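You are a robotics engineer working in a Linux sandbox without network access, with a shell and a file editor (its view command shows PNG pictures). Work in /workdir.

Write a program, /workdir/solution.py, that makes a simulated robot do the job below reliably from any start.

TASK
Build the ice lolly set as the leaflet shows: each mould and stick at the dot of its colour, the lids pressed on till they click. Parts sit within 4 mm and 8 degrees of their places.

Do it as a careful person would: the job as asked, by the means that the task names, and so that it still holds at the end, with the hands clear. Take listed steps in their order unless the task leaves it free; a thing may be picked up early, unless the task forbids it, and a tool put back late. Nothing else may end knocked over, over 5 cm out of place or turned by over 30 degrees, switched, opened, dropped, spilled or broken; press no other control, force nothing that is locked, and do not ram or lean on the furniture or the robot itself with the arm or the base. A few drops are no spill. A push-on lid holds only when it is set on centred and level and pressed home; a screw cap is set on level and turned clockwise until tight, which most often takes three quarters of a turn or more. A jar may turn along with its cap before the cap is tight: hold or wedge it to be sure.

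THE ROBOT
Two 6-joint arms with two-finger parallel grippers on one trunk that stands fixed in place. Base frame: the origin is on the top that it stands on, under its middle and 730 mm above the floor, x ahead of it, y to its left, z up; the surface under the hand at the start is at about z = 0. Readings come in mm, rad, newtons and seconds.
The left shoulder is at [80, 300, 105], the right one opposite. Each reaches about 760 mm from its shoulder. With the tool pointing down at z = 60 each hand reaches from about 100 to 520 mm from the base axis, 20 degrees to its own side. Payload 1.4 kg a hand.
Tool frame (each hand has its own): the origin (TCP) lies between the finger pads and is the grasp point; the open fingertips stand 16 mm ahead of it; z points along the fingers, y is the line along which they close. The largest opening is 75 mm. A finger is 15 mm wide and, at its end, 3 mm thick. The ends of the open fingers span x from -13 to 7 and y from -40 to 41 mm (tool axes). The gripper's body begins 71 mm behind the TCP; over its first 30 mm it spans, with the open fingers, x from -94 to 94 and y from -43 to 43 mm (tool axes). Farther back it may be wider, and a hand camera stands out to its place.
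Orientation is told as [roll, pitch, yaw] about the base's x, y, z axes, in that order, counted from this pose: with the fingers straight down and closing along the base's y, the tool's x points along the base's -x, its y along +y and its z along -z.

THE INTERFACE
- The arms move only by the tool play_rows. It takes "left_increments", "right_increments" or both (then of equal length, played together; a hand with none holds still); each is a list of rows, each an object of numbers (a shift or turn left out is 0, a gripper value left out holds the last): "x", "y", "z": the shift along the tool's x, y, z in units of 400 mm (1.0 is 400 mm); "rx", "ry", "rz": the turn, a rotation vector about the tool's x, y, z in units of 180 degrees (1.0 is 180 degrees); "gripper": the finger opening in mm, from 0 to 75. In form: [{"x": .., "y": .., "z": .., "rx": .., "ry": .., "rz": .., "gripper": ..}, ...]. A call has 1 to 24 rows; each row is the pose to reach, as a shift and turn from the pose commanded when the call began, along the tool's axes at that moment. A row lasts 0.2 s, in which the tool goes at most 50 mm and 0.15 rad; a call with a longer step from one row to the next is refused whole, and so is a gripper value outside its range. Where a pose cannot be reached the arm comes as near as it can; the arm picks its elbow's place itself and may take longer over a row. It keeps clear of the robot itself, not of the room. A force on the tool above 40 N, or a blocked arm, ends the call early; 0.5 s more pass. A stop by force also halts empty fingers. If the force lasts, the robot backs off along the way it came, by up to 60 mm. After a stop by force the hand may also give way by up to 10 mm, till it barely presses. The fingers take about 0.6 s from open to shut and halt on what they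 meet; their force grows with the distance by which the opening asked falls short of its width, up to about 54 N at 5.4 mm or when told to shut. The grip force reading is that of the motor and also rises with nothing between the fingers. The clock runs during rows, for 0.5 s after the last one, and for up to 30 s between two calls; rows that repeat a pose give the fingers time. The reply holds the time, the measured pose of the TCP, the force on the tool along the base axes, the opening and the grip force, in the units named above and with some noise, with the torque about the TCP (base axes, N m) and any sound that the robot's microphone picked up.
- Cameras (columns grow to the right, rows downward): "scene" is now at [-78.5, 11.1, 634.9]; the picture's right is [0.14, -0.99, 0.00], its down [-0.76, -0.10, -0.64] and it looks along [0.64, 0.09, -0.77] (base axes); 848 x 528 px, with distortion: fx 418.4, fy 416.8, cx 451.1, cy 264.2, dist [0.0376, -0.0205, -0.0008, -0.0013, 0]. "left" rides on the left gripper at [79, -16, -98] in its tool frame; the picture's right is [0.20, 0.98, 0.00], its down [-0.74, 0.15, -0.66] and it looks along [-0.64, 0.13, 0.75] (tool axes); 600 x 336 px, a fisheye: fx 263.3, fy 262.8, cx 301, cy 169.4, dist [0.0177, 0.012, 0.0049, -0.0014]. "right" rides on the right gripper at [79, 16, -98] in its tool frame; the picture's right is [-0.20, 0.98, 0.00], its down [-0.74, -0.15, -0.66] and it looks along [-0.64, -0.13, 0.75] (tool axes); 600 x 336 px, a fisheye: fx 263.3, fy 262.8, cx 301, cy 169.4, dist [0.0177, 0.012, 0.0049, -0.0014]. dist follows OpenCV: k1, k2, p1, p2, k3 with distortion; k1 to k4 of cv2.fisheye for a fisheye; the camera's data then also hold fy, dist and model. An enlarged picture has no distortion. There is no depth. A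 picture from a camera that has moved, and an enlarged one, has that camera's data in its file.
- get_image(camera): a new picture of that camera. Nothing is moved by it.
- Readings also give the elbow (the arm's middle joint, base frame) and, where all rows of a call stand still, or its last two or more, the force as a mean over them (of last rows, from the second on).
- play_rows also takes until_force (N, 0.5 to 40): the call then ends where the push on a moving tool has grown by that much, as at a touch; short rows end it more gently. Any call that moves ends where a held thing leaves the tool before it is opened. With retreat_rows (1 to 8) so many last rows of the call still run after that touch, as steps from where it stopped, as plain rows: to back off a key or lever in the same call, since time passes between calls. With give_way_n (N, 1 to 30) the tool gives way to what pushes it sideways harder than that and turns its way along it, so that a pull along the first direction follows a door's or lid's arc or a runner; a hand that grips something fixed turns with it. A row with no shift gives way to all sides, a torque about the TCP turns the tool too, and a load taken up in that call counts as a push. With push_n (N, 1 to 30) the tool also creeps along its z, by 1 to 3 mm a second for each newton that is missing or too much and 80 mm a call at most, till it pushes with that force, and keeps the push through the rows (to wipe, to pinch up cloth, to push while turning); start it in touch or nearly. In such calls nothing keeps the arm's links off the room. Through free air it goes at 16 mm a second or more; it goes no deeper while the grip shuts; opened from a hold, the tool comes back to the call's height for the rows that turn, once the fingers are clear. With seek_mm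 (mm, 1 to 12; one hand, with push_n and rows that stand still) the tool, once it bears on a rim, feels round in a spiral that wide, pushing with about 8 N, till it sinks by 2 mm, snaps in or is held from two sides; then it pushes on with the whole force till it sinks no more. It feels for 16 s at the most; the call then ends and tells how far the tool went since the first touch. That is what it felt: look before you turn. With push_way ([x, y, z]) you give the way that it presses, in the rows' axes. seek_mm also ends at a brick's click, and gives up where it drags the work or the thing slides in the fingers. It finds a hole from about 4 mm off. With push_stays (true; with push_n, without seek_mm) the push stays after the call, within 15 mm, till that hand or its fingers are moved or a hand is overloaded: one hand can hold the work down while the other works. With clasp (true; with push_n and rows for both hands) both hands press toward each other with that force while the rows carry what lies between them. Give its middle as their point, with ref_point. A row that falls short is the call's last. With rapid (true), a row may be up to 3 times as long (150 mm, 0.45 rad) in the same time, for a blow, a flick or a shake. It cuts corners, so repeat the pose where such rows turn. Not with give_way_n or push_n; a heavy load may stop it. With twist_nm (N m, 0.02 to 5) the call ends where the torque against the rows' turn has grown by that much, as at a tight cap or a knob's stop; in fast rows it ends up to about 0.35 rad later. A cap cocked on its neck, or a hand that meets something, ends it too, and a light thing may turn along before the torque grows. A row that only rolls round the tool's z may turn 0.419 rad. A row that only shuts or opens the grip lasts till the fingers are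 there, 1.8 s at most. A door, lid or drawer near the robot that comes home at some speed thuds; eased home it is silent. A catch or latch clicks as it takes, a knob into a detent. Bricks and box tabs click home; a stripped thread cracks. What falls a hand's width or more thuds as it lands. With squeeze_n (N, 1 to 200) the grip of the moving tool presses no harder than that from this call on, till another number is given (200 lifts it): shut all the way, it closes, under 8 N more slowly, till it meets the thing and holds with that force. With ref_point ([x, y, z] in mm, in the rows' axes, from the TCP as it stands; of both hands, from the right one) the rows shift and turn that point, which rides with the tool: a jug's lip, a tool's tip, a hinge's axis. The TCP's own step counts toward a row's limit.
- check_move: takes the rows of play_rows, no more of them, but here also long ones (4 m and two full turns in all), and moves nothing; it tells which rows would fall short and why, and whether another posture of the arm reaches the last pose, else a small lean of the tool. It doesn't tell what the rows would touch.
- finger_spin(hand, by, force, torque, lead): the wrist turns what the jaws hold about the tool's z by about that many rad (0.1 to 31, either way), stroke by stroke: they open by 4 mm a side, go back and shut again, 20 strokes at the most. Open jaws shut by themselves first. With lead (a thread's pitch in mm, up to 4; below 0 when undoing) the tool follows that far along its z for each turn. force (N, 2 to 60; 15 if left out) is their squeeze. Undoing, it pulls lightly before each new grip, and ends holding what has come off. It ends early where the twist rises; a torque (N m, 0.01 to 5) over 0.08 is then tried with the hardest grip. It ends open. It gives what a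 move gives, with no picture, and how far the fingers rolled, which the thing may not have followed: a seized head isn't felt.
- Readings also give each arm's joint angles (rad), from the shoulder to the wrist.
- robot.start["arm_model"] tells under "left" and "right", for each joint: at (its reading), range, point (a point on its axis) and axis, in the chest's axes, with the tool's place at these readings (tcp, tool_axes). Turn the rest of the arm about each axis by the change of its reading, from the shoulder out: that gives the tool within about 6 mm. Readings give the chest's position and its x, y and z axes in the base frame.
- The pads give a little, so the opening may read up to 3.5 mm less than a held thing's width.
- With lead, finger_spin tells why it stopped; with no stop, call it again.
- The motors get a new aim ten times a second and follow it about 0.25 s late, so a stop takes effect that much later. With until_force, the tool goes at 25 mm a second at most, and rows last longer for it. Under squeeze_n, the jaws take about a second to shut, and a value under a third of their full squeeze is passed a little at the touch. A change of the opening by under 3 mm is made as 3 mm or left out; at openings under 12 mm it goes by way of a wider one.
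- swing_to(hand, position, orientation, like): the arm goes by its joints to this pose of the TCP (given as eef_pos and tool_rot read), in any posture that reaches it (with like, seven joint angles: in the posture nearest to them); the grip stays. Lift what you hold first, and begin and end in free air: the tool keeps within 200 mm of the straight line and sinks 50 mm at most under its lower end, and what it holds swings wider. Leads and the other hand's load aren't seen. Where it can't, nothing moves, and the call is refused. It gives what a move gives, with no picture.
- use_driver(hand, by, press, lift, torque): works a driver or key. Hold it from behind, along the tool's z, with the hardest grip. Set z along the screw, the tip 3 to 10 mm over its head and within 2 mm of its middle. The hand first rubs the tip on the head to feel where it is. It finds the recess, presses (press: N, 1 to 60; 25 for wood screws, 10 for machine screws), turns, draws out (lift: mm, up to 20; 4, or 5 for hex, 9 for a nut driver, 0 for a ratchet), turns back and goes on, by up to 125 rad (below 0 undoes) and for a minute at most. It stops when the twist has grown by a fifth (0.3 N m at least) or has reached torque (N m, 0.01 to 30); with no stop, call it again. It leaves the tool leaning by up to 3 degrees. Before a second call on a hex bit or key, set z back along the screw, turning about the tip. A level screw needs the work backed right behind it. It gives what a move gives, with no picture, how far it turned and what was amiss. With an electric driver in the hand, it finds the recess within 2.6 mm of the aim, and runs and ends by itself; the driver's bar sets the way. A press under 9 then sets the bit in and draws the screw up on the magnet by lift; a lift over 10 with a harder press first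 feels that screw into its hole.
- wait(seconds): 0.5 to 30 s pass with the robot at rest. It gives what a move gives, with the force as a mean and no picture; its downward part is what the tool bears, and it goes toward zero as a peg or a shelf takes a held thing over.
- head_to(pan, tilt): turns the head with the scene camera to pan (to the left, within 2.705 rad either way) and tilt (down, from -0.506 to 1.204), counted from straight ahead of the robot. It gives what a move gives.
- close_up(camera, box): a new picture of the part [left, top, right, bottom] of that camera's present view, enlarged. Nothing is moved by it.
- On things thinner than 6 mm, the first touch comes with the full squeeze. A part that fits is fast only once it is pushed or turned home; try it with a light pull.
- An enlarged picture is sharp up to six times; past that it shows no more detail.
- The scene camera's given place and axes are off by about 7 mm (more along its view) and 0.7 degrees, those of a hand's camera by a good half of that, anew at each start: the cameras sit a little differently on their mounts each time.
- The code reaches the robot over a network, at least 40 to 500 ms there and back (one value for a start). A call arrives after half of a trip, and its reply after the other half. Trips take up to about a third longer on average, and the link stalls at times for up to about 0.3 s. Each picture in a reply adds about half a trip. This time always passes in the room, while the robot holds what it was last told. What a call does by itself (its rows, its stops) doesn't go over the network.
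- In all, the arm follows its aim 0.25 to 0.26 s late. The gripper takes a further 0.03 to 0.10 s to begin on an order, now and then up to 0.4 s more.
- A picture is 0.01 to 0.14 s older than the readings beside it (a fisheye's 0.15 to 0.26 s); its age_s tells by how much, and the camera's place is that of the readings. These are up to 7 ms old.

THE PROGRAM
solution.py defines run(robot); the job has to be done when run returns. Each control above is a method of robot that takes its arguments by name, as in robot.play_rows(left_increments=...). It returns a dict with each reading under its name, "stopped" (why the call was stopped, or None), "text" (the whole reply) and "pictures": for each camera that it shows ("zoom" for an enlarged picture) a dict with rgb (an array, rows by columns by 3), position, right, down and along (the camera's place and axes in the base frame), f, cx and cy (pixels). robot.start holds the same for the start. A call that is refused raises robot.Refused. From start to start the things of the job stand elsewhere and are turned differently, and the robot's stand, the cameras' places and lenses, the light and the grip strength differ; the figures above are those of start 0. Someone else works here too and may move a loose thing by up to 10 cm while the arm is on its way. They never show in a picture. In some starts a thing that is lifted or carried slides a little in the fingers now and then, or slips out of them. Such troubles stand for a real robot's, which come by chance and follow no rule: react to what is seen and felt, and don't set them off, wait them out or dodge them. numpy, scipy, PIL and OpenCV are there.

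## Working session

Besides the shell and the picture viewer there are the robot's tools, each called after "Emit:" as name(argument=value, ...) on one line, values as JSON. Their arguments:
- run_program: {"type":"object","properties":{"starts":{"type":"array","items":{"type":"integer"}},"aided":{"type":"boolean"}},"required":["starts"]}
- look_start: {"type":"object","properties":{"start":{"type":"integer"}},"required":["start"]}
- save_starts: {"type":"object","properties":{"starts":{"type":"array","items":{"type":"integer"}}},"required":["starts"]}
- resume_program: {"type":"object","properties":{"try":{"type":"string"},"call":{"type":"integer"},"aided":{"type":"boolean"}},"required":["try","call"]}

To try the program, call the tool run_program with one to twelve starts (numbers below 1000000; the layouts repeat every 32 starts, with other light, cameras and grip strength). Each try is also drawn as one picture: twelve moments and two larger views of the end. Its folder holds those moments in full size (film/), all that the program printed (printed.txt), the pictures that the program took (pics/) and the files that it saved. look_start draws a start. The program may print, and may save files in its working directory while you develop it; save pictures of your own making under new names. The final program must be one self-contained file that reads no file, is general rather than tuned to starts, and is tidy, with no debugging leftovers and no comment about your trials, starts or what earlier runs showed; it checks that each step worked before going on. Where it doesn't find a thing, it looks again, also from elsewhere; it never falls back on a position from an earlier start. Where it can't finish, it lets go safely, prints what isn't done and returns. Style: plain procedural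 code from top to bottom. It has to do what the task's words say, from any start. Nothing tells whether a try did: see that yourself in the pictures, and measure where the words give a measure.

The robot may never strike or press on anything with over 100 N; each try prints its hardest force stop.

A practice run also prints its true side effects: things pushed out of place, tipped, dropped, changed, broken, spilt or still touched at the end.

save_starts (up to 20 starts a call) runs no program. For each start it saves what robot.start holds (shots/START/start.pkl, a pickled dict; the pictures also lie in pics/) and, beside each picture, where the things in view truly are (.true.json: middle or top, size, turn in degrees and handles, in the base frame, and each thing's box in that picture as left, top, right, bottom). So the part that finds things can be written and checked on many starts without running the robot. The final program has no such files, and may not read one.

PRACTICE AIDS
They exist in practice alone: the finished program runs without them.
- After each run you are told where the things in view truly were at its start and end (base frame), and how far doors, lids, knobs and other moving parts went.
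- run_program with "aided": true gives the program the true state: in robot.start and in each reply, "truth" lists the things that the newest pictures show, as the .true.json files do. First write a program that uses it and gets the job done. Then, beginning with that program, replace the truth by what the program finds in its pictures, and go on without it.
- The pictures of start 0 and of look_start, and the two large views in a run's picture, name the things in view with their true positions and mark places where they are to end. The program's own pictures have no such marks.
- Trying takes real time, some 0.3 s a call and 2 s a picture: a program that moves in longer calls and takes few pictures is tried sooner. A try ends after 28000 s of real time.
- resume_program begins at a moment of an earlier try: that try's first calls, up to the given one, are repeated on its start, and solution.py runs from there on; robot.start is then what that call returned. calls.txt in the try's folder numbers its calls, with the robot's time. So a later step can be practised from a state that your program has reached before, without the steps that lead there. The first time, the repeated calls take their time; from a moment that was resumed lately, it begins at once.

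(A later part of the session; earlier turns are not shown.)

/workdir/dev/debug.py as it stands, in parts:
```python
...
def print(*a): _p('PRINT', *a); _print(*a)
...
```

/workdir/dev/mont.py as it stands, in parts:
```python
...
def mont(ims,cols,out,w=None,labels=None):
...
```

```bash
cd /workdir; for s in 69 78 81 83; do echo == $s; grep -A16 -m1 "PLAN purple stick" runs/044_start$s/log.txt | cut -c1-260; done
```

```text
== 69
[594 637s 632r] PLAN purple stick [276.6 290.2  58. ] yaw -0.4 tilt 0.0 m 0.93/146 x 60 right cost 3.8 skew 0 tilt 62 ['10 [ 0.  -9.1 83.5] [ 0.   0.9 -0.5]'] 
[594 637s 632r]     route left 49 gaps 33 33 80 [ 0.  -0.6  1.2  1.4  0.   0. ]
[595 642s 633r]     route right 84 gaps 73 25 25 [1.1 0.7 1.1 0.3 0.4 0.2]
[598 649s 635r]     settle (3, 2) x 1 z 129.5 left [-0.3  0.6  1.7] 0.2deg F [1.6 3.3 1.7]
[600 649s 637r]   look come_to hand [-2.7  2.3  0.9 -0.1 -1.2  0.1] | [ 1.2 -0.1  0.2  0.1  0.6 -0.1] | stick 0.85/254
[603 652s 637r]     settle (1.5, 3) x 3 z 116.7 left [0.2 0.1 3.7] 0.3deg F [ 1.1  2.  -1.2]
[604 653s 638r]     settle (1.1, 4) x 1 z 92.7 left [-0.8 -0.6  0.9] 0.2deg F [0.  0.3 0.9]
[605 654s 638r]     fingers 0 45 -> 9.0 49.8
[608 656s 640r]   look see_held hand [-0.8 -0.9 -1.6 -0.   0.   0.1] | [-1.8  0.  -0.1  3.8 -0.2  2.6] | stick 0.93/352
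[608 656s 640r]     route right 54 gaps 11 11 17 [ 0.9 -0.1  1.9  0.5 -0.8 -0.6]
[611 662s 644r]   stand [ 0.2 -0.3  0.  -0.  -0.  -0.1] 0.23
[613 662s 646r]   look aim hand [ 0.2 -0.1  0.2 -0.1  0.  -0.1] | [ 0.3  0.2 -0.1  1.  -0.8  0.2] [ 0.1 -1.4  0.   0.  -0.   0.9] | stick 0.97/175 base 0.30/239 deck 0.98/416 mould 0.67/27 mould 0.71/49 lid 0.67/65 lid 0.97/137
[614 664s 647r]     settle (2, 2) x 1 z 189.8 left [1.1 0.7 0.8] 0.3deg F [ 0.6  3.6 -0.6]
[615 664s 647r]     settle (1.2, 3) x 1 z 180.8 left [-0.1 -0.3 -0.8] 0.3deg F [0.2 0.5 1.7]
[617 664s 649r]   look aim hand [-1.5 -0.1 -0.2  0.1 -0.2  0.1] | [ 0.2  0.1 -0.1  0.6 -0.4  0.2] [-0.1 -0.1 -0.  -0.  -0.   0.3] | stick 0.95/174 base 0.29/257 deck 0.99/409 mould 0.56/36 mould 0.53/47 lid 0.73/59 lid 0.97/135
[618 666s 649r]     settle (0.9, 7) x 1 z 177.9 left [-0.5 -0.2 -0.2] 0.1deg F [-0.4  3.1  1.9]
[620 668s 650r]     settle (1.2, 2) x 2 z 160.4 left [-2.5 -0.7 -3. ] 0.8deg F [-0.4  1.2  0.9]
== 78
[591 612s 619r] PLAN purple stick [287.8 292.2  58. ] yaw 0.0 tilt 0.0 m 0.94/142 x 60 right cost 3.8 skew 0 tilt 61 ['10 [ 0.  -5.9 82. ] [ 0.   0.9 -0.5]'] 
[591 612s 619r]     route left 44 gaps 29 29 80 [ 0.  -0.6  1.2  1.4  0.   0. ]
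[592 617s 620r]     route right 85 gaps 78 24 24 [1.1 0.8 1.1 0.3 0.4 0.2]
[595 625s 622r]     settle (3, 2) x 1 z 128.0 left [-0.4  0.  -1.5] 0.3deg F [0.7 2.8 1.3]
[597 625s 624r]   look come_to hand [-1.4  1.3 -3.   0.2 -0.4  0. ] | [-0.4 -0.8  0.4  0.   0.1 -0.2] | stick 0.87/260
[598 626s 624r]     settle (1.5, 3) x 1 z 115.3 left [ 1.3 -0.1  1.5] 0.4deg F [1.8 4.2 2.2]
[601 629s 625r]     settle (1.1, 4) x 3 z 91.3 left [ 0.9 -0.1 -1. ] 0.1deg F [-1.7 -3.7 -0.5]
[602 630s 625r]     fingers 0 45 -> 9.1 49.5
[605 632s 627r]   look see_held hand [-1.3 -0.8 -0.9  0.  -0.3 -0. ] | [-1.1  0.8  0.8  4.   0.1  1.8] | stick 0.93/341
[605 632s 627r]     route right 48 gaps 15 15 23 [ 0.8 -0.1  1.9  0.4 -0.5 -0.3]
[608 637s 631r]   stand [-0.2  0.2 -0.  -0.  -0.  -0.1] 0.26
[610 637s 633r]   look aim hand [-0.4  0.5 -0.2  0.   0.  -0.2] | [ 0.1  0.1 -0.3  0.7  0.4  0.8] [ 0.2  0.1 -0.   0.  -0.   0. ] | stick 0.83/256 base 0.17/19 deck 0.95/425 mould 0.71/19 mould 0.91/19 lid 0.94/155 lid 0.75/160
[611 639s 633r]     settle (2, 2) x 1 z 192.7 left [0.1 1.3 2.3] 0.5deg F [2.1 2.5 1.1]
[612 640s 633r]     settle (1.2, 3) x 1 z 183.7 left [-0.3  0.4  0.9] 0.1deg F [1.8 1.6 1.4]
[614 640s 635r]   look aim hand [ 0.3 -0.5 -1.3 -0.2 -0.2 -0.1] | [ 0.2  0.2 -0.7  0.9 -1.3  0.3] [-0.  -0.2  0.   0.  -0.   0. ] | stick 0.87/228 base 0.15/62 deck 0.96/444 mould 0.57/41 mould 0.82/36 lid 0.93/149 lid 0.71/174
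[617 642s 637r]     settle (0.9, 7) x 3 z 180.5 left [-0.3  0.  -0.9] 0.1deg F [-0.1  0.  -0.5]
[619 644s 637r]     settle (1.2, 2) x 2 z 163.0 left [-0.9 -0.8 -3.2] 0.6deg F [1.  0.7 2.8]
== 81
[548 746s 621r] PLAN purple stick [278.9 294.6  58. ] yaw 0.2 tilt 0.0 m 0.88/141 x 60 right cost 3.7 skew 0 tilt 57 ['10 [ 0.  -8.6 84.1] [ 0.   0.8 -0.5]'] 
[548 746s 621r]     route left 47 gaps 33 33 75 [ 0.  -0.6  1.2  1.4  0.   0. ]
[549 753s 622r]     route right 86 gaps 80 25 25 [1.1 0.8 1.  0.4 0.4 0.2]
[552 761s 626r]     settle (3, 2) x 1 z 130.1 left [-2.   0.5  1.2] 0.2deg F [2.4 3.6 0.6]
[554 761s 627r]   look come_to hand [-1.5 -3.  -2.5 -0.2 -0.4  0.4] | [-0.4 -0.  -0.1 -0.   0.2 -0.8] | stick 0.71/264
[555 764s 628r]     settle (1.5, 3) x 1 z 116.8 left [-1.3  0.3  0.5] 0.3deg F [4.5 8.5 1.4]
[556 765s 629r]     settle (1.1, 4) x 1 z 92.8 left [-0.5  0.6  0.6] 0.2deg F [ 0.  -3.4  0.8]
[557 769s 631r]     fingers 0 45 -> 9.2 40.2
[560 771s 635r]   look see_held hand [-2.  -1.3 -0.6 -0.1  0.   0. ] | [-1.5 -0.5  0.7  2.7  0.7  2.1] | stick 0.64/342
[561 771s 639r]     route right 52 gaps -4 -4 21 [ 0.9  0.   1.8  0.7 -0.8 -0.7]
[564 780s 656r] FAILED purple stick [377.1 -27.5 166.1] yaw -90.5 tilt 4.5 m 0.65/346 off [-22.6  -3.4  81.1]
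[564 780s 656r] PRINT Trying again: the stand is not to be seen
[567 783s 660r]   look see_held hand [-0.1 -0.1 -0.4  0.1  0.  -0.1] | [-0.3 -0.4  1.   2.6 -8.   3.2] | stick 0.79/155
[567 783s 660r]     route right 14 gaps 21 20 20 [ 0.8  0.   1.7  0.7 -0.5 -0.5]
[570 786s 667r] FAILED purple stick [383.8 -28.2 165.9] yaw -87.0 tilt 4.6 m 0.79/155 off [-19.    6.5  80.9]
[570 786s 667r] PRINT Trying again: the stand is not to be seen
[573 790s 671r]   look see_held hand [-0.3  1.6 -0.4 -0.2  0.1  0. ] | [ 0.6  0.3 -1.   0.8 -0.5  0.6] | stick 0.77/268
== 83
[536 601s 603r] PLAN purple stick [285.9 296.3  58. ] yaw -0.4 tilt 0.0 m 0.89/140 x 60 right cost 3.7 skew 0 tilt 58 ['10 [ 0.  -8.4 83.9] [ 0.   0.8 -0.5]'] 
[536 601s 603r]     route left 44 gaps 32 32 80 [ 0.  -0.6  1.2  1.4  0.   0. ]
[537 606s 604r]     route right 84 gaps 80 25 25 [1.1 0.8 1.  0.4 0.4 0.2]
[540 614s 608r]     settle (3, 2) x 1 z 129.9 left [-1.7  0.6  0.4] 0.3deg F [2.4 4.4 0.3]
[542 614s 609r]   look come_to hand [-0.9 -0.9 -4.  -0.  -0.5  0. ] | [-0.3 -0.5  0.3  0.1  0.2 -0.1] | stick 0.90/252
[544 616s 610r]     settle (1.5, 3) x 2 z 117.2 left [-0.1  0.8 -0.3] 0.2deg F [2.  5.1 1.2]
[546 618s 611r]     settle (1.1, 4) x 2 z 93.2 left [-0.2  0.2 -1.4] 0.3deg F [-2.3 -5.1 -0.5]
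[547 619s 612r]     fingers 0 45 -> 9.2 50.1
[550 621s 615r]   look see_held hand [-0.3  0.4  1.4 -0.2 -0.1  0. ] | [ 0.3  0.9  0.4  4.3 -0.2  2.2] | stick 0.92/349
[550 621s 615r]     route right 48 gaps 14 14 20 [ 0.8 -0.   1.8  0.4 -0.5 -0.4]
[553 626s 621r]   stand [ 0.1  0.  -0.   0.   0.  -0.1] 0.23
[555 626s 623r]   look aim hand [-0.9  0.5 -1.   0.  -0.1 -0.1] | [ 0.1  0.1 -0.1  1.   0.3  0.9] [ 0.1  0.1  0.   0.  -0.   0.1] | stick 0.88/278 base 0.20/16 deck 0.97/444 mould 0.83/16 mould 0.83/33 lid 0.91/162 lid 0.82/173
[556 628s 624r]     settle (2, 2) x 1 z 195.8 left [0.9 0.1 2.4] 0.5deg F [2.9 4.1 1.8]
[557 629s 624r]     settle (1.2, 3) x 1 z 186.8 left [0.8 0.6 0.5] 0.3deg F [1.3 2.4 2.5]
[559 629s 626r]   look aim hand [-0.8 -0.3 -1.3 -0.  -0.2  0. ] | [-0.1  0.   0.1  0.6 -0.5  0.4] [-0.1  0.1  0.   0.   0.  -0. ] | stick 0.85/249 base 0.34/63 deck 0.97/556 mould 0.84/30 mould 0.84/52 lid 0.92/165 lid 0.83/191
[560 630s 627r]     settle (0.9, 7) x 1 z 183.8 left [-0.1  0.7 -1.1] 0.2deg F [-1.7 -1.9 -1.2]
[562 632s 629r]     settle (1.2, 2) x 2 z 166.3 left [-1.8 -0.5 -4.7] 0.8deg F [-2.3 -0.8 -0.2]
```

```bash
cd /workdir; for s in 69 78 83; do echo == $s; grep -A32 -m1 "PLAN purple stick" runs/044_start$s/log.txt | tail -17 | cut -c1-230; done; cd dev; cat > vv.py <<'E'
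import sys,glob,cv2,mont
f=[]
for a in sys.argv[3:]:
    run,ns=a.split(':'); d=glob.glob(f'/workdir/runs/{run}')[0]
    f+=[glob.glob(f'{d}/dbg/{int(n):04d}_*.jpg')[0] for n in ns.split(',')]
mont.mont([cv2.imread(x) for x in f],int(sys.argv[1]),'/workdir/tmp/a.png',int(sys.argv[2]),[x.split('/')[-3][-7:]+' '+x.split('/')[-1] for x in f])
E
python3 vv.py 2 950 044_start81:554,560 044_start83:542,550,555,559 044_start78:597,605
```

```text
== 69
[620 668s 650r]     settle (1.2, 2) x 2 z 160.4 left [-2.5 -0.7 -3. ] 0.8deg F [-0.4  1.2  0.9]
[622 670s 652r]     settle (1.2, 2) x 2 z 122.4 left [-17.9  -5.6 -37.8] 6.9deg F [-4.4 -0.1 12.3]
[624 673s 654r]     press 4 moved [-0.5 -0.7  1.4] high 0.7 clicks 5
[626 676s 656r]     press 8 moved [ -7.9  -2.5 -21.5] high -21.7 clicks 5
[628 681s 660r]     press 13 moved [ -1.9   0.  -10.4] high -32.4 clicks 5
[631 684s 665r]   look aim hand [-0.3 -0.5 -0.3 -0.1  0.   0.1] | [-0.5 -0.3  0.4  0.3  0.9 -0.2] [-0.  -1.9 -0.   0.   0.  -0.1] | stick 0.45/174 base 0.26/249 deck 0.95/483 mould 0.50/58 mould 0.64/74 lid 0.24/88 lid 0.96/137
[631 684s 665r] FAILED purple stick [362.4 -85.  162. ] yaw -96.7 tilt 1.3 m 0.45/174 off [ 2.7  1.9 77. ]
[631 684s 665r] PRINT Trying again: the seat of the purple stick is not as it was
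[634 686s 668r]   look see_held hand [-0.  -0.   0.1 -0.  -0.   0. ] | [-0.8  0.   0.6  0.3  2.2  0.4] | stick 0.48/171
[634 686s 670r]     route right 2 gaps 17 17 20 [ 0.8 -0.1  2.   0.4 -0.7 -0.5]
[637 688s 673r]   stand [-0.2 -0.7 -0.  -0.  -0.  -0. ] 0.24
[639 688s 676r]   look aim hand [-0.3 -0.3 -0.9 -0.2  0.1  0.1] | [-0.3 -0.1  0.5 -0.  -0.5 -0.2] [ 0.2 -0.5  0.   0.   0.  -0.3] | stick 0.49/172 base 0.28/242 deck 0.92/446 mould 0.42/38 mould 0.60/69 lid 0.07/99 lid 0.96/137
[639 688s 676r] FAILED purple stick [363.6 -88.  164.8] yaw -96.6 tilt 0.3 m 0.49/172 off [ 5.6  5.  79.8]
[639 688s 676r] PRINT Trying again: the seat of the purple stick is not as it was
[642 690s 679r]   look see_held hand [-0. -0. -0. -0.  0.  0.] | [-0.2  0.1  0.3  0.4  0.4  0.2] | stick 0.51/167
[642 690s 680r]     route right 31 gaps 47 20 20 [ 0.6  0.3  1.2  1.4 -0.1 -0.7]
[643 695s 684r]    TEXT ['heard: thud']
== 78
[619 644s 637r]     settle (1.2, 2) x 2 z 163.0 left [-0.9 -0.8 -3.2] 0.6deg F [1.  0.7 2.8]
[621 647s 639r]     settle (1.2, 2) x 2 z 125.0 left [-19.4  -7.3 -36.8] 6.7deg F [-4.  -3.5  8.1]
[623 650s 641r]     press 4 moved [ 0.5 -1.3  1. ] high -0.7 clicks 5
[625 654s 643r]     press 8 moved [ -6.2  -3.5 -18.5] high -20.0 clicks 5
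[627 659s 649r]     press 13 moved [-0.7  1.  -7.1] high -27.3 clicks 5
[630 662s 653r]   look aim hand [-0.  -1.5  0.  -0.   0.  -0.1] | [-1.3 -0.2 -0.1  0.1  2.5 -0.2] [ 0.  -0.5 -0.   0.   0.  -0.1] | stick 0.47/229 base 0.25/12 deck 0.94/413 mould 0.33/16 mould 0.96/22 lid 0.10/153 lid 0.71/160
[630 662s 654r] FAILED purple stick [403.9 -68.3 163.3] yaw -85.6 tilt 2.7 m 0.47/229 off [ 2.2  0.  78.3]
[630 662s 654r] PRINT Trying again: the seat of the purple stick is not as it was
[633 664s 657r]   look see_held hand [ 0.  -0.6 -0.  -0.  -0.  -0. ] | [-0.6 -0.1  1.  -0.  -1.9 -0.5] | stick 0.46/223
[633 664s 659r]     route right 3 gaps 20 20 21 [ 0.8 -0.1  2.   0.3 -0.5 -0.3]
[636 666s 663r]   stand [-0.  -0.  -0.   0.  -0.   0.1] 0.32
[638 666s 665r]   look aim hand [ 0.2 -0.  -0.3 -0.  -0.1 -0.1] | [-0.3 -0.  -0.1 -0.1  0.2  0. ] [ 0.1 -0.1 -0.   0.   0.  -0.1] | stick 0.49/231 base 0.14/22 deck 0.96/413 mould 0.40/36 mould 0.96/22 lid 0.06/156 lid 0.72/160
[638 666s 665r] FAILED purple stick [403.9 -65.3 164.9] yaw -85.4 tilt 0.5 m 0.49/231 off [-0.9  0.3 79.9]
[638 666s 665r] PRINT Trying again: the seat of the purple stick is not as it was
[641 669s 668r]   look see_held hand [ 0.3  0.7 -0.  -0.  -0.  -0.1] | [-0.7 -0.2  1.1 -0.2 -1.4 -0.3] | stick 0.50/230
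[641 669s 669r]     route right 2 gaps 20 20 20 [ 0.8 -0.2  2.   0.2 -0.5 -0.3]
[644 671s 673r]   stand [-0.1  0.1 -0.   0.   0.   0.1] 0.32
== 83
[562 632s 629r]     settle (1.2, 2) x 2 z 166.3 left [-1.8 -0.5 -4.7] 0.8deg F [-2.3 -0.8 -0.2]
[564 634s 632r]     press 4 moved [-1.3 -0.9 -2.4] high 1.8 clicks 5
[566 637s 635r]     settle (1.2, 2) x 2 z 128.3 left [-18.6  -7.9 -35.5] 6.3deg F [-2.  -0.4  8.3]
[568 640s 637r]     press 4 moved [ 0.2 -0.9  1.7] high -1.3 clicks 5
[570 644s 640r]     press 8 moved [ -5.6  -2.9 -14.7] high -16.8 clicks 5
[572 650s 644r]     press 13 moved [-0.9  1.3 -7.3] high -24.2 clicks 5
[575 652s 648r]   look aim hand [ 0.1 -0.5 -0.3 -0.   0.  -0. ] | [-0.9 -0.1 -0.9  0.3  0.9 -0.2] [-0.2  0.3  0.   0.  -0.  -0.5] | stick 0.46/260 base 0.42/35 deck 0.76/454 mould 0.43/19 mould 0.57/19 lid 0.10/162 lid 0.45/167
[575 652s 648r] FAILED purple stick [419.8 -51.9 162.1] yaw -86.8 tilt 1.2 m 0.46/260 off [ 3.4 -1.4 77.1]
[575 652s 648r] PRINT Trying again: the seat of the purple stick is not as it was
[578 654s 650r]   look see_held hand [-0.2 -0.  -0.4 -0.   0.  -0. ] | [ 0.1  0.  -0.1  0.1  0.1  0.1] | stick 0.45/272
[578 654s 663r]     route right 37 gaps 45 40 48 [ 1.2  0.1  1.7  1.1  0.  -0.4]
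[581 669s 669r]     settle (1.5, 3) x 2 z 89.8 left [0.  1.  0.1] 0.2deg F [1.  0.3 0.9]
[582 670s 669r]     settle (1, 3) x 1 z 81.8 left [-0.4  0.5 -0.6] 0.3deg F [0.3 2.5 2.2]
[583 671s 669r]    TEXT ['heard: thud']
[583 671s 669r]     fingers 19.0 -> 19.1 0.1
[586 672s 671r]   look leave hand [-0.1 -0.6 -0.1 -0.   0.  -0. ] | [0.1 0.1 0.  0.7 0.4 0.1] | stick 0.00/270
[586 672s 671r] FORGET leave purple stick [145.5   8.3  49. ] yaw -41.4 tilt 0.8 m 0.00/270
```

View /workdir/tmp/a.png

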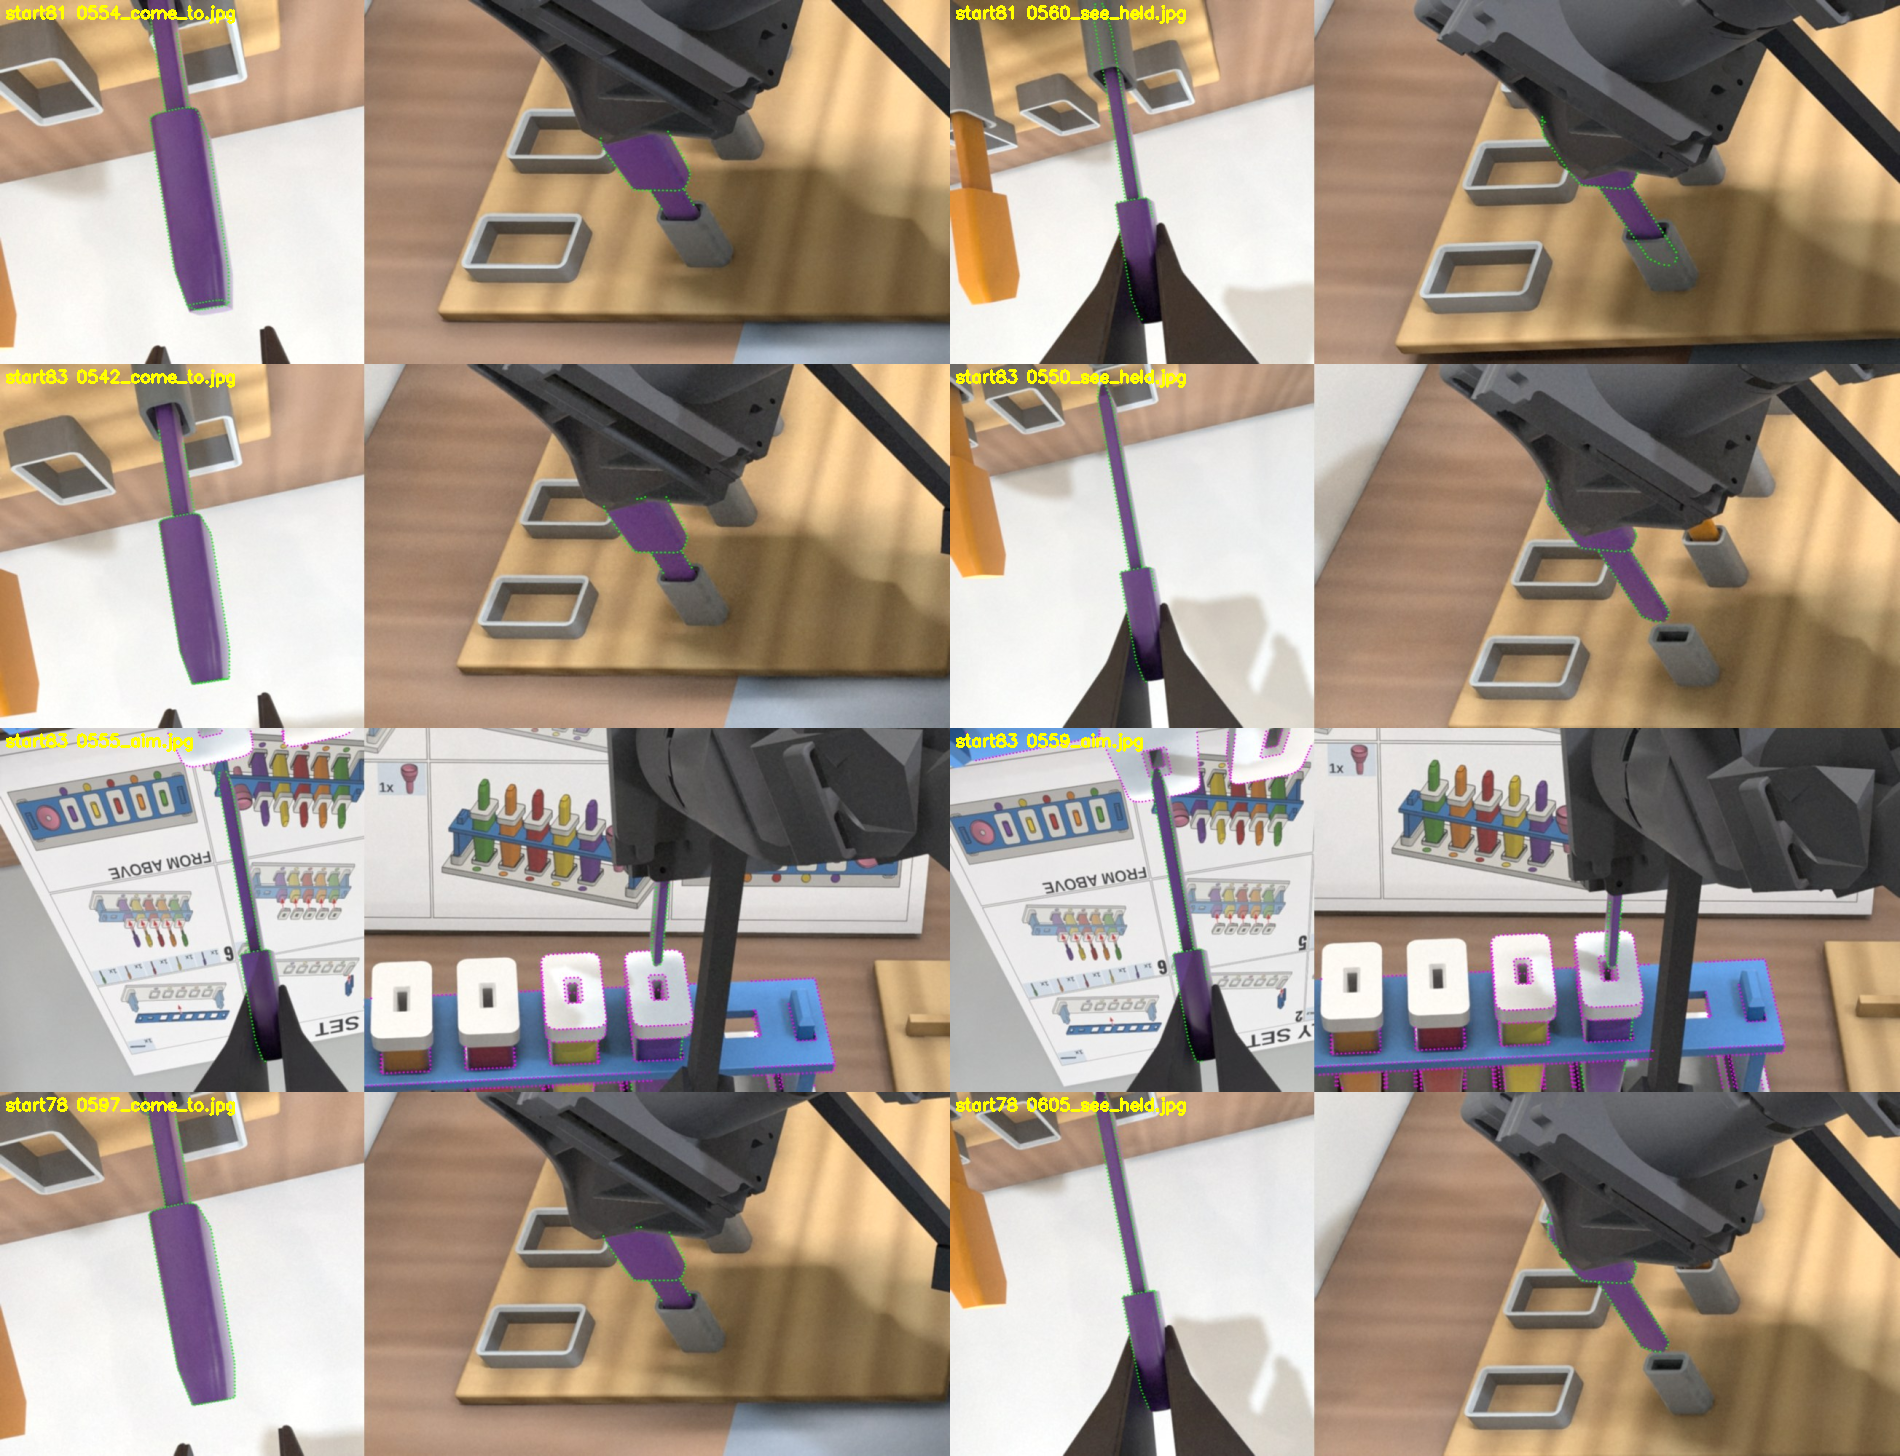

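```bash
cd /workdir/dev; cat > st2.py <<'E'
import sys,glob,re
kind=sys.argv[1]
for pat in sys.argv[2:]:
  for d in sorted(glob.glob(f'/workdir/runs/{pat}*')):
    on=False; n=0
    for l in open(d+'/log.txt'):
        if 'PLAN' in l:
            on=f' {kind} ' in l and 'DRAG' not in l and ('tilt 0.0' in l)
            if on: s=d[-10:]+' '+l.split()[4]+' '+re.search(r'(left|right) cost \S+ skew \d+ (tilt \d+)',l).expand(r'\1 \2')+' w'+l.split("['")[1][:2]; rot=[]; pr=''; worst=0
        elif on:
            m=re.search(r'look (see_held|aim) hand \[[^\]]*\] \| \[([^\]]*)\]',l)
            if m: rot.append([float(x) for x in m.group(2).split()[3:]])
            m=re.search(r'press (\d+)',l)
            if m: pr+=' '+m.group(1)
            m=re.search(r'settle \(1.2, 2\).*\] (\S+)deg',l)
            if m: worst=max(worst,float(m.group(1)))
            if 'PLACED' in l or 'FAILED' in l or 'PRINT' in l:
                print(s,'slip',rot[:1],'sum',[round(sum(r[k] for r in rot),1) for k in range(3)],'bend',worst,'press',pr,l.split()[3]); on=False
E
python3 st2.py stick 036 043 044 | awk '{print}' | sort -k3,3 -k6,6 -k5,5n | cut -c1-170
```

```text
44_start80 orange left tilt 19 w10 slip [[0.6, -0.1, 0.4]] sum [0.6, -0.2, 0.5] bend 0.2 press  PLACED
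43_start70 orange left tilt 21 w10 slip [[0.5, -0.1, -0.1]] sum [0.6, -0.5, 0.4] bend 0.1 press  PLACED
036_start9 green left tilt 24 w10 slip [[0.6, 0.1, 0.3]] sum [0.8, -0.2, 1.2] bend 0.1 press  PLACED
43_start68 purple left tilt 26 w10 slip [[-0.6, 0.3, -1.1]] sum [-0.4, 0.8, -0.4] bend 0.4 press  FAILED
036_start9 orange left tilt 27 w10 slip [[-0.0, 0.3, 0.4]] sum [-0.1, -0.5, 0.3] bend 0.4 press  PLACED
036_start8 purple left tilt 28 w10 slip [[-1.8, 0.8, -3.8]] sum [-2.9, -1.3, -5.6] bend 0.6 press  PLACED
43_start70 purple left tilt 28 w10 slip [[-1.8, -0.7, -4.3]] sum [-2.6, -1.7, -5.5] bend 0.1 press  PLACED
43_start64 purple left tilt 30 w10 slip [[-0.7, 0.8, -0.5]] sum [-1.0, -0.1, -0.1] bend 0.5 press  FAILED
44_start80 purple left tilt 30 w10 slip [[-0.4, -0.1, -0.7]] sum [-1.7, -1.0, -1.9] bend 4.2 press  4 8 4 8 13 4 8 13 4 8 13 4 8 4 8 13 FAILED
036_start8 orange left tilt 24 w24 slip [[-0.8, 0.2, -0.3]] sum [-0.5, 0.2, 0.5] bend 0.2 press  PLACED
36_start10 orange left tilt 24 w24 slip [[-1.5, 0.0, 0.7]] sum [-1.5, -0.1, 1.0] bend 2.6 press  4 8 PLACED
43_start68 orange left tilt 26 w24 slip [[0.6, -0.3, -0.6]] sum [0.8, -0.1, -0.2] bend 0.4 press  PLACED
43_start64 orange left tilt 27 w24 slip [[-0.1, -0.4, -0.4]] sum [0.2, -0.3, 0.1] bend 0.2 press  PLACED
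036_start8 yellow left tilt 28 w24 slip [[-0.1, -0.2, -0.5]] sum [0.0, 0.2, -0.3] bend 0.4 press  PLACED
43_start68 red left tilt 28 w24 slip [[0.2, 0.5, -0.6]] sum [0.6, 0.1, 0.8] bend 0.2 press  PLACED
43_start64 yellow left tilt 29 w24 slip [[-0.8, -0.3, 0.4]] sum [-1.2, -0.2, -0.9] bend 0.2 press  PLACED
43_start68 green left tilt 29 w24 slip [[0.8, 2.0, -0.3]] sum [0.8, -0.1, 1.0] bend 0.2 press  PLACED
43_start68 yellow left tilt 29 w24 slip [[-0.1, -0.2, -0.2]] sum [-0.4, 0.3, -0.6] bend 0.3 press  PLACED
43_start70 yellow left tilt 29 w24 slip [[-0.1, -0.4, 0.1]] sum [0.0, -0.1, 0.3] bend 0.3 press  PLACED
44_start80 yellow left tilt 29 w24 slip [[0.7, -0.3, -0.7]] sum [0.9, -0.1, -0.3] bend 0.4 press  PLACED
43_start64 green left tilt 30 w24 slip [[-0.1, -0.4, 0.5]] sum [-0.2, -0.4, 0.8] bend 0.1 press  PLACED
44_start80 green left tilt 30 w24 slip [[0.3, 0.4, -0.4]] sum [0.2, 0.4, -0.0] bend 0.3 press  PLACED
036_start8 green left tilt 31 w24 slip [[0.2, -0.2, 0.0]] sum [0.2, -0.1, 0.4] bend 0.2 press  PLACED
36_start10 green left tilt 31 w24 slip [[-2.1, -0.3, 1.3]] sum [-2.6, -0.4, 0.8] bend 0.4 press  PLACED
36_start10 red left tilt 31 w24 slip [[-0.7, 0.1, 0.9]] sum [-0.9, -0.1, 1.0] bend 0.2 press  PLACED
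43_start70 red left tilt 31 w24 slip [[0.5, 0.2, 0.0]] sum [0.9, 0.0, 1.2] bend 0.2 press  PLACED
44_start80 red left tilt 31 w24 slip [[0.6, 0.0, -1.1]] sum [1.2, 0.4, -0.0] bend 0.5 press  PLACED
43_start64 red left tilt 32 w24 slip [[0.4, 0.3, 0.1]] sum [0.7, -0.0, 1.0] bend 0.2 press  PLACED
43_start66 green left tilt 32 w24 slip [[0.5, -0.3, -0.9]] sum [1.0, -0.1, -0.0] bend 0.4 press  PLACED
44_start77 green left tilt 32 w24 slip [[0.2, 2.3, 0.3]] sum [0.3, 0.2, 0.9] bend 0.4 press  PLACED
44_start77 orange left tilt 32 w24 slip [[-0.2, 0.7, 0.2]] sum [0.0, 0.2, 1.0] bend 0.6 press  PLACED
036_start9 purple left tilt 33 w24 slip [[0.3, 0.2, -1.3]] sum [0.5, 0.5, -0.7] bend 0.6 press  PLACED
36_start10 purple left tilt 33 w24 slip [[-1.3, 1.3, 0.8]] sum [-2.0, -0.2, 0.8] bend 0.3 press  PLACED
43_start66 orange left tilt 33 w24 slip [] sum [0, 0, 0] bend 0 press  PRINT
43_start66 red left tilt 33 w24 slip [[0.4, 1.6, -0.5]] sum [0.0, -0.1, -0.2] bend 0.3 press  PLACED
44_start76 orange left tilt 33 w24 slip [[0.8, 1.9, 0.0]] sum [0.7, 0.4, 0.8] bend 0.4 press  PLACED
44_start76 red left tilt 33 w24 slip [[0.2, 0.6, 0.1]] sum [-0.2, 0.8, -0.6] bend 0.3 press  PLACED
44_start76 green left tilt 34 w24 slip [[0.3, 1.8, 0.2]] sum [0.4, 0.0, 1.2] bend 0.2 press  PLACED
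44_start78 orange left tilt 34 w24 slip [[0.7, 1.6, -0.1]] sum [0.4, 0.3, 0.3] bend 0.4 press  PLACED
036_start9 red left tilt 35 w24 slip [[-1.3, -0.0, -0.4]] sum [-0.7, 0.2, 0.6] bend 0.4 press  PLACED
44_start78 green left tilt 35 w24 slip [[0.1, 1.1, 0.2]] sum [0.4, -0.1, 1.1] bend 0.3 press  PLACED
44_start78 red left tilt 35 w24 slip [[0.6, -0.2, -0.5]] sum [1.0, -0.2, 1.1] bend 0.4 press  PLACED
036_start8 red left tilt 36 w24 slip [[-0.7, 0.3, 0.1]] sum [-0.1, 0.5, 0.8] bend 0.2 press  PLACED
43_start71 orange left tilt 36 w24 slip [[0.2, 1.4, -0.0]] sum [0.0, -0.0, 0.5] bend 0.4 press  PLACED
43_start75 red left tilt 36 w24 slip [[0.7, 0.1, -0.4]] sum [0.3, 0.5, -0.9] bend 0.3 press  PLACED
44_start77 red left tilt 36 w24 slip [[0.1, 0.9, 0.1]] sum [-0.1, 1.4, -0.1] bend 0.2 press  PLACED
44_start79 yellow left tilt 36 w24 slip [[1.5, 0.4, -0.8]] sum [1.9, 0.8, 0.2] bend 0.2 press  PLACED
036_start9 yellow left tilt 37 w24 slip [[-0.0, 0.2, -0.8]] sum [0.7, 0.8, -0.1] bend 0.2 press  PLACED
36_start10 yellow left tilt 37 w24 slip [[-0.3, 0.3, 0.6]] sum [-1.3, 0.3, -0.1] bend 0.1 press  PLACED
43_start67 yellow left tilt 37 w24 slip [[-0.3, 0.2, -1.3]] sum [-0.7, 0.2, -1.2] bend 0.2 press  PLACED
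43_start70 green left tilt 37 w24 slip [[0.3, 0.7, 0.0]] sum [0.4, -0.4, 0.8] bend 0.1 press  PLACED
44_start71 orange left tilt 37 w24 slip [[-0.2, 1.7, -0.1]] sum [-0.1, 0.7, 0.3] bend 0.2 press  PLACED
44_start71 red left tilt 37 w24 slip [[-0.3, 0.4, 0.2]] sum [-0.2, 0.5, 0.4] bend 0.4 press  PLACED
44_start76 yellow left tilt 37 w24 slip [[-0.8, 0.3, 0.8]] sum [-0.2, 0.3, 1.6] bend 0.2 press  PLACED
43_start67 orange left tilt 38 w24 slip [[0.2, 1.0, -1.3]] sum [0.3, -0.1, -0.8] bend 0.3 press  PLACED
43_start67 red left tilt 38 w24 slip [[0.2, 0.2, -0.9]] sum [0.8, 0.5, -0.2] bend 0.5 press  PLACED
43_start71 red left tilt 38 w24 slip [[0.5, 0.2, -0.2]] sum [0.7, 0.6, 0.3] bend 0.2 press  PLACED
43_start75 orange left tilt 38 w24 slip [[0.9, 1.7, -0.3]] sum [1.0, 0.6, 0.6] bend 0.4 press  PLACED
44_start79 red left tilt 38 w24 slip [[0.6, 0.1, -0.6]] sum [1.4, 0.9, 0.2] bend 0.3 press  PLACED
44_start82 red left tilt 38 w24 slip [[0.3, 0.3, 0.2]] sum [0.6, 0.6, 0.7] bend 0.3 press  PLACED
44_start69 red left tilt 39 w24 slip [[-0.4, 1.0, 0.6]] sum [0.3, 1.8, 1.3] bend 0.2 press  PLACED
44_start79 orange left tilt 39 w24 slip [[0.7, 1.0, -0.5]] sum [0.7, 0.4, -0.5] bend 0.3 press  PLACED
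44_start82 orange left tilt 39 w24 slip [[0.4, 1.3, 0.1]] sum [0.4, 0.5, 0.9] bend 2.4 press  4 8 PLACED
43_start75 yellow left tilt 40 w24 slip [[0.5, 0.4, -0.5]] sum [1.3, 1.3, 0.3] bend 0.4 press  PLACED
44_start69 orange left tilt 40 w24 slip [[-0.1, 1.0, 0.3]] sum [0.1, 0.5, 0.4] bend 0.3 press  PLACED
44_start77 yellow left tilt 40 w24 slip [[0.4, 1.3, 0.1]] sum [0.0, 1.3, -0.2] bend 0.5 press  PLACED
44_start78 yellow left tilt 40 w24 slip [[0.3, -0.0, 0.3]] sum [-0.2, 0.5, -0.2] bend 0.4 press  PLACED
44_start82 green left tilt 40 w24 slip [[0.0, 1.1, 0.4]] sum [0.3, -0.1, 1.5] bend 0.4 press  PLACED
43_start67 green left tilt 41 w24 slip [[0.5, 0.2, -1.0]] sum [1.4, -0.3, 0.0] bend 0.2 press  PLACED
43_start71 yellow left tilt 41 w24 slip [[-0.3, 0.2, 0.1]] sum [0.4, 0.5, 0.7] bend 0.3 press  PLACED
44_start69 yellow left tilt 41 w24 slip [[0.1, 0.1, 0.4]] sum [0.2, 0.8, 0.3] bend 0.3 press  FAILED
44_start71 green left tilt 41 w24 slip [[0.3, -0.4, 0.1]] sum [0.5, -0.7, 0.5] bend 0.4 press  PLACED
43_start66 yellow left tilt 42 w24 slip [[0.2, 0.1, -0.8]] sum [0.2, 0.7, -0.8] bend 0.3 press  PLACED
43_start75 green left tilt 44 w24 slip [[0.2, 0.3, -0.2]] sum [0.7, 0.2, 0.3] bend 0.2 press  PLACED
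44_start79 green left tilt 45 w24 slip [[0.4, 0.0, -0.4]] sum [0.6, 0.3, -0.2] bend 0.3 press  PLACED
44_start82 yellow left tilt 45 w24 slip [[0.7, 1.1, -0.0]] sum [-0.0, 1.4, -0.7] bend 0.3 press  PLACED
43_start71 green left tilt 48 w24 slip [[-1.1, -0.7, 0.7]] sum [-0.6, -0.5, 1.1] bend 0.1 press  PLACED
44_start69 green left tilt 48 w24 slip [[-0.1, 0.1, 0.2]] sum [0.1, 0.3, 0.5] bend 0.3 press  PLACED
44_start71 yellow left tilt 48 w24 slip [[0.5, 0.8, -0.5]] sum [0.7, 0.9, -0.2] bend 0.4 press  PLACED
44_start78 purple right tilt 53 w10 slip [] sum [0, 0, 0] bend 0 press  PRINT
43_start71 purple right tilt 54 w10 slip [[2.5, -1.6, 1.4]] sum [3.0, -1.9, 2.2] bend 0.3 press  PLACED
44_start78 purple right tilt 54 w10 slip [] sum [0, 0, 0] bend 0 press  PRINT
44_start78 purple right tilt 55 w10 slip [] sum [0, 0, 0] bend 0 press  PRINT
43_start67 purple right tilt 57 w10 slip [[2.4, -0.9, 1.6]] sum [3.2, -0.9, 2.3] bend 0.3 press  PLACED
43_start75 purple right tilt 57 w10 slip [[3.2, -1.1, 2.2]] sum [3.4, -1.4, 2.3] bend 0.3 press  PLACED
44_start71 purple right tilt 57 w10 slip [[2.9, 0.2, 1.6]] sum [3.2, 0.1, 1.9] bend 0.7 press  PLACED
44_start81 purple right tilt 57 w10 slip [[2.7, 0.7, 2.1]] sum [2.7, 0.7, 2.1] bend 0 press  FAILED
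44_start82 purple right tilt 57 w10 slip [[1.9, 0.1, 1.6]] sum [2.8, 0.3, 2.0] bend 0.3 press  PLACED
44_start83 purple right tilt 58 w10 slip [[4.3, -0.2, 2.2]] sum [6.2, 0.5, 3.3] bend 6.3 press  4 4 8 13 FAILED
43_start66 purple right tilt 59 w10 slip [[2.5, 0.3, 1.7]] sum [2.9, 0.1, 2.0] bend 0.2 press  PLACED
44_start79 purple right tilt 59 w10 slip [[2.8, -0.1, 1.9]] sum [3.5, -0.2, 2.5] bend 0.6 press  PLACED
44_start82 purple right tilt 60 w10 slip [[1.9, -0.7, 1.3]] sum [1.9, -0.7, 1.3] bend 0 press  PRINT
44_start77 purple right tilt 61 w10 slip [[4.3, 0.4, 2.6]] sum [5.4, 0.1, 3.0] bend 1.4 press  4 PLACED
44_start78 purple right tilt 61 w10 slip [[4.0, 0.1, 1.8]] sum [5.7, 1.7, 2.7] bend 6.7 press  4 8 13 FAILED
44_start69 purple right tilt 62 w10 slip [[3.8, -0.2, 2.6]] sum [5.7, -0.5, 2.8] bend 6.9 press  4 8 13 FAILED
44_start76 purple right tilt 62 w10 slip [[3.9, -0.3, 2.2]] sum [5.0, -0.8, 2.5] bend 0.1 press  PLACED
43_start69 purple right tilt 64 w10 slip [[3.6, 0.8, 1.7]] sum [3.6, 0.8, 1.7] bend 0 press  FAILED
```

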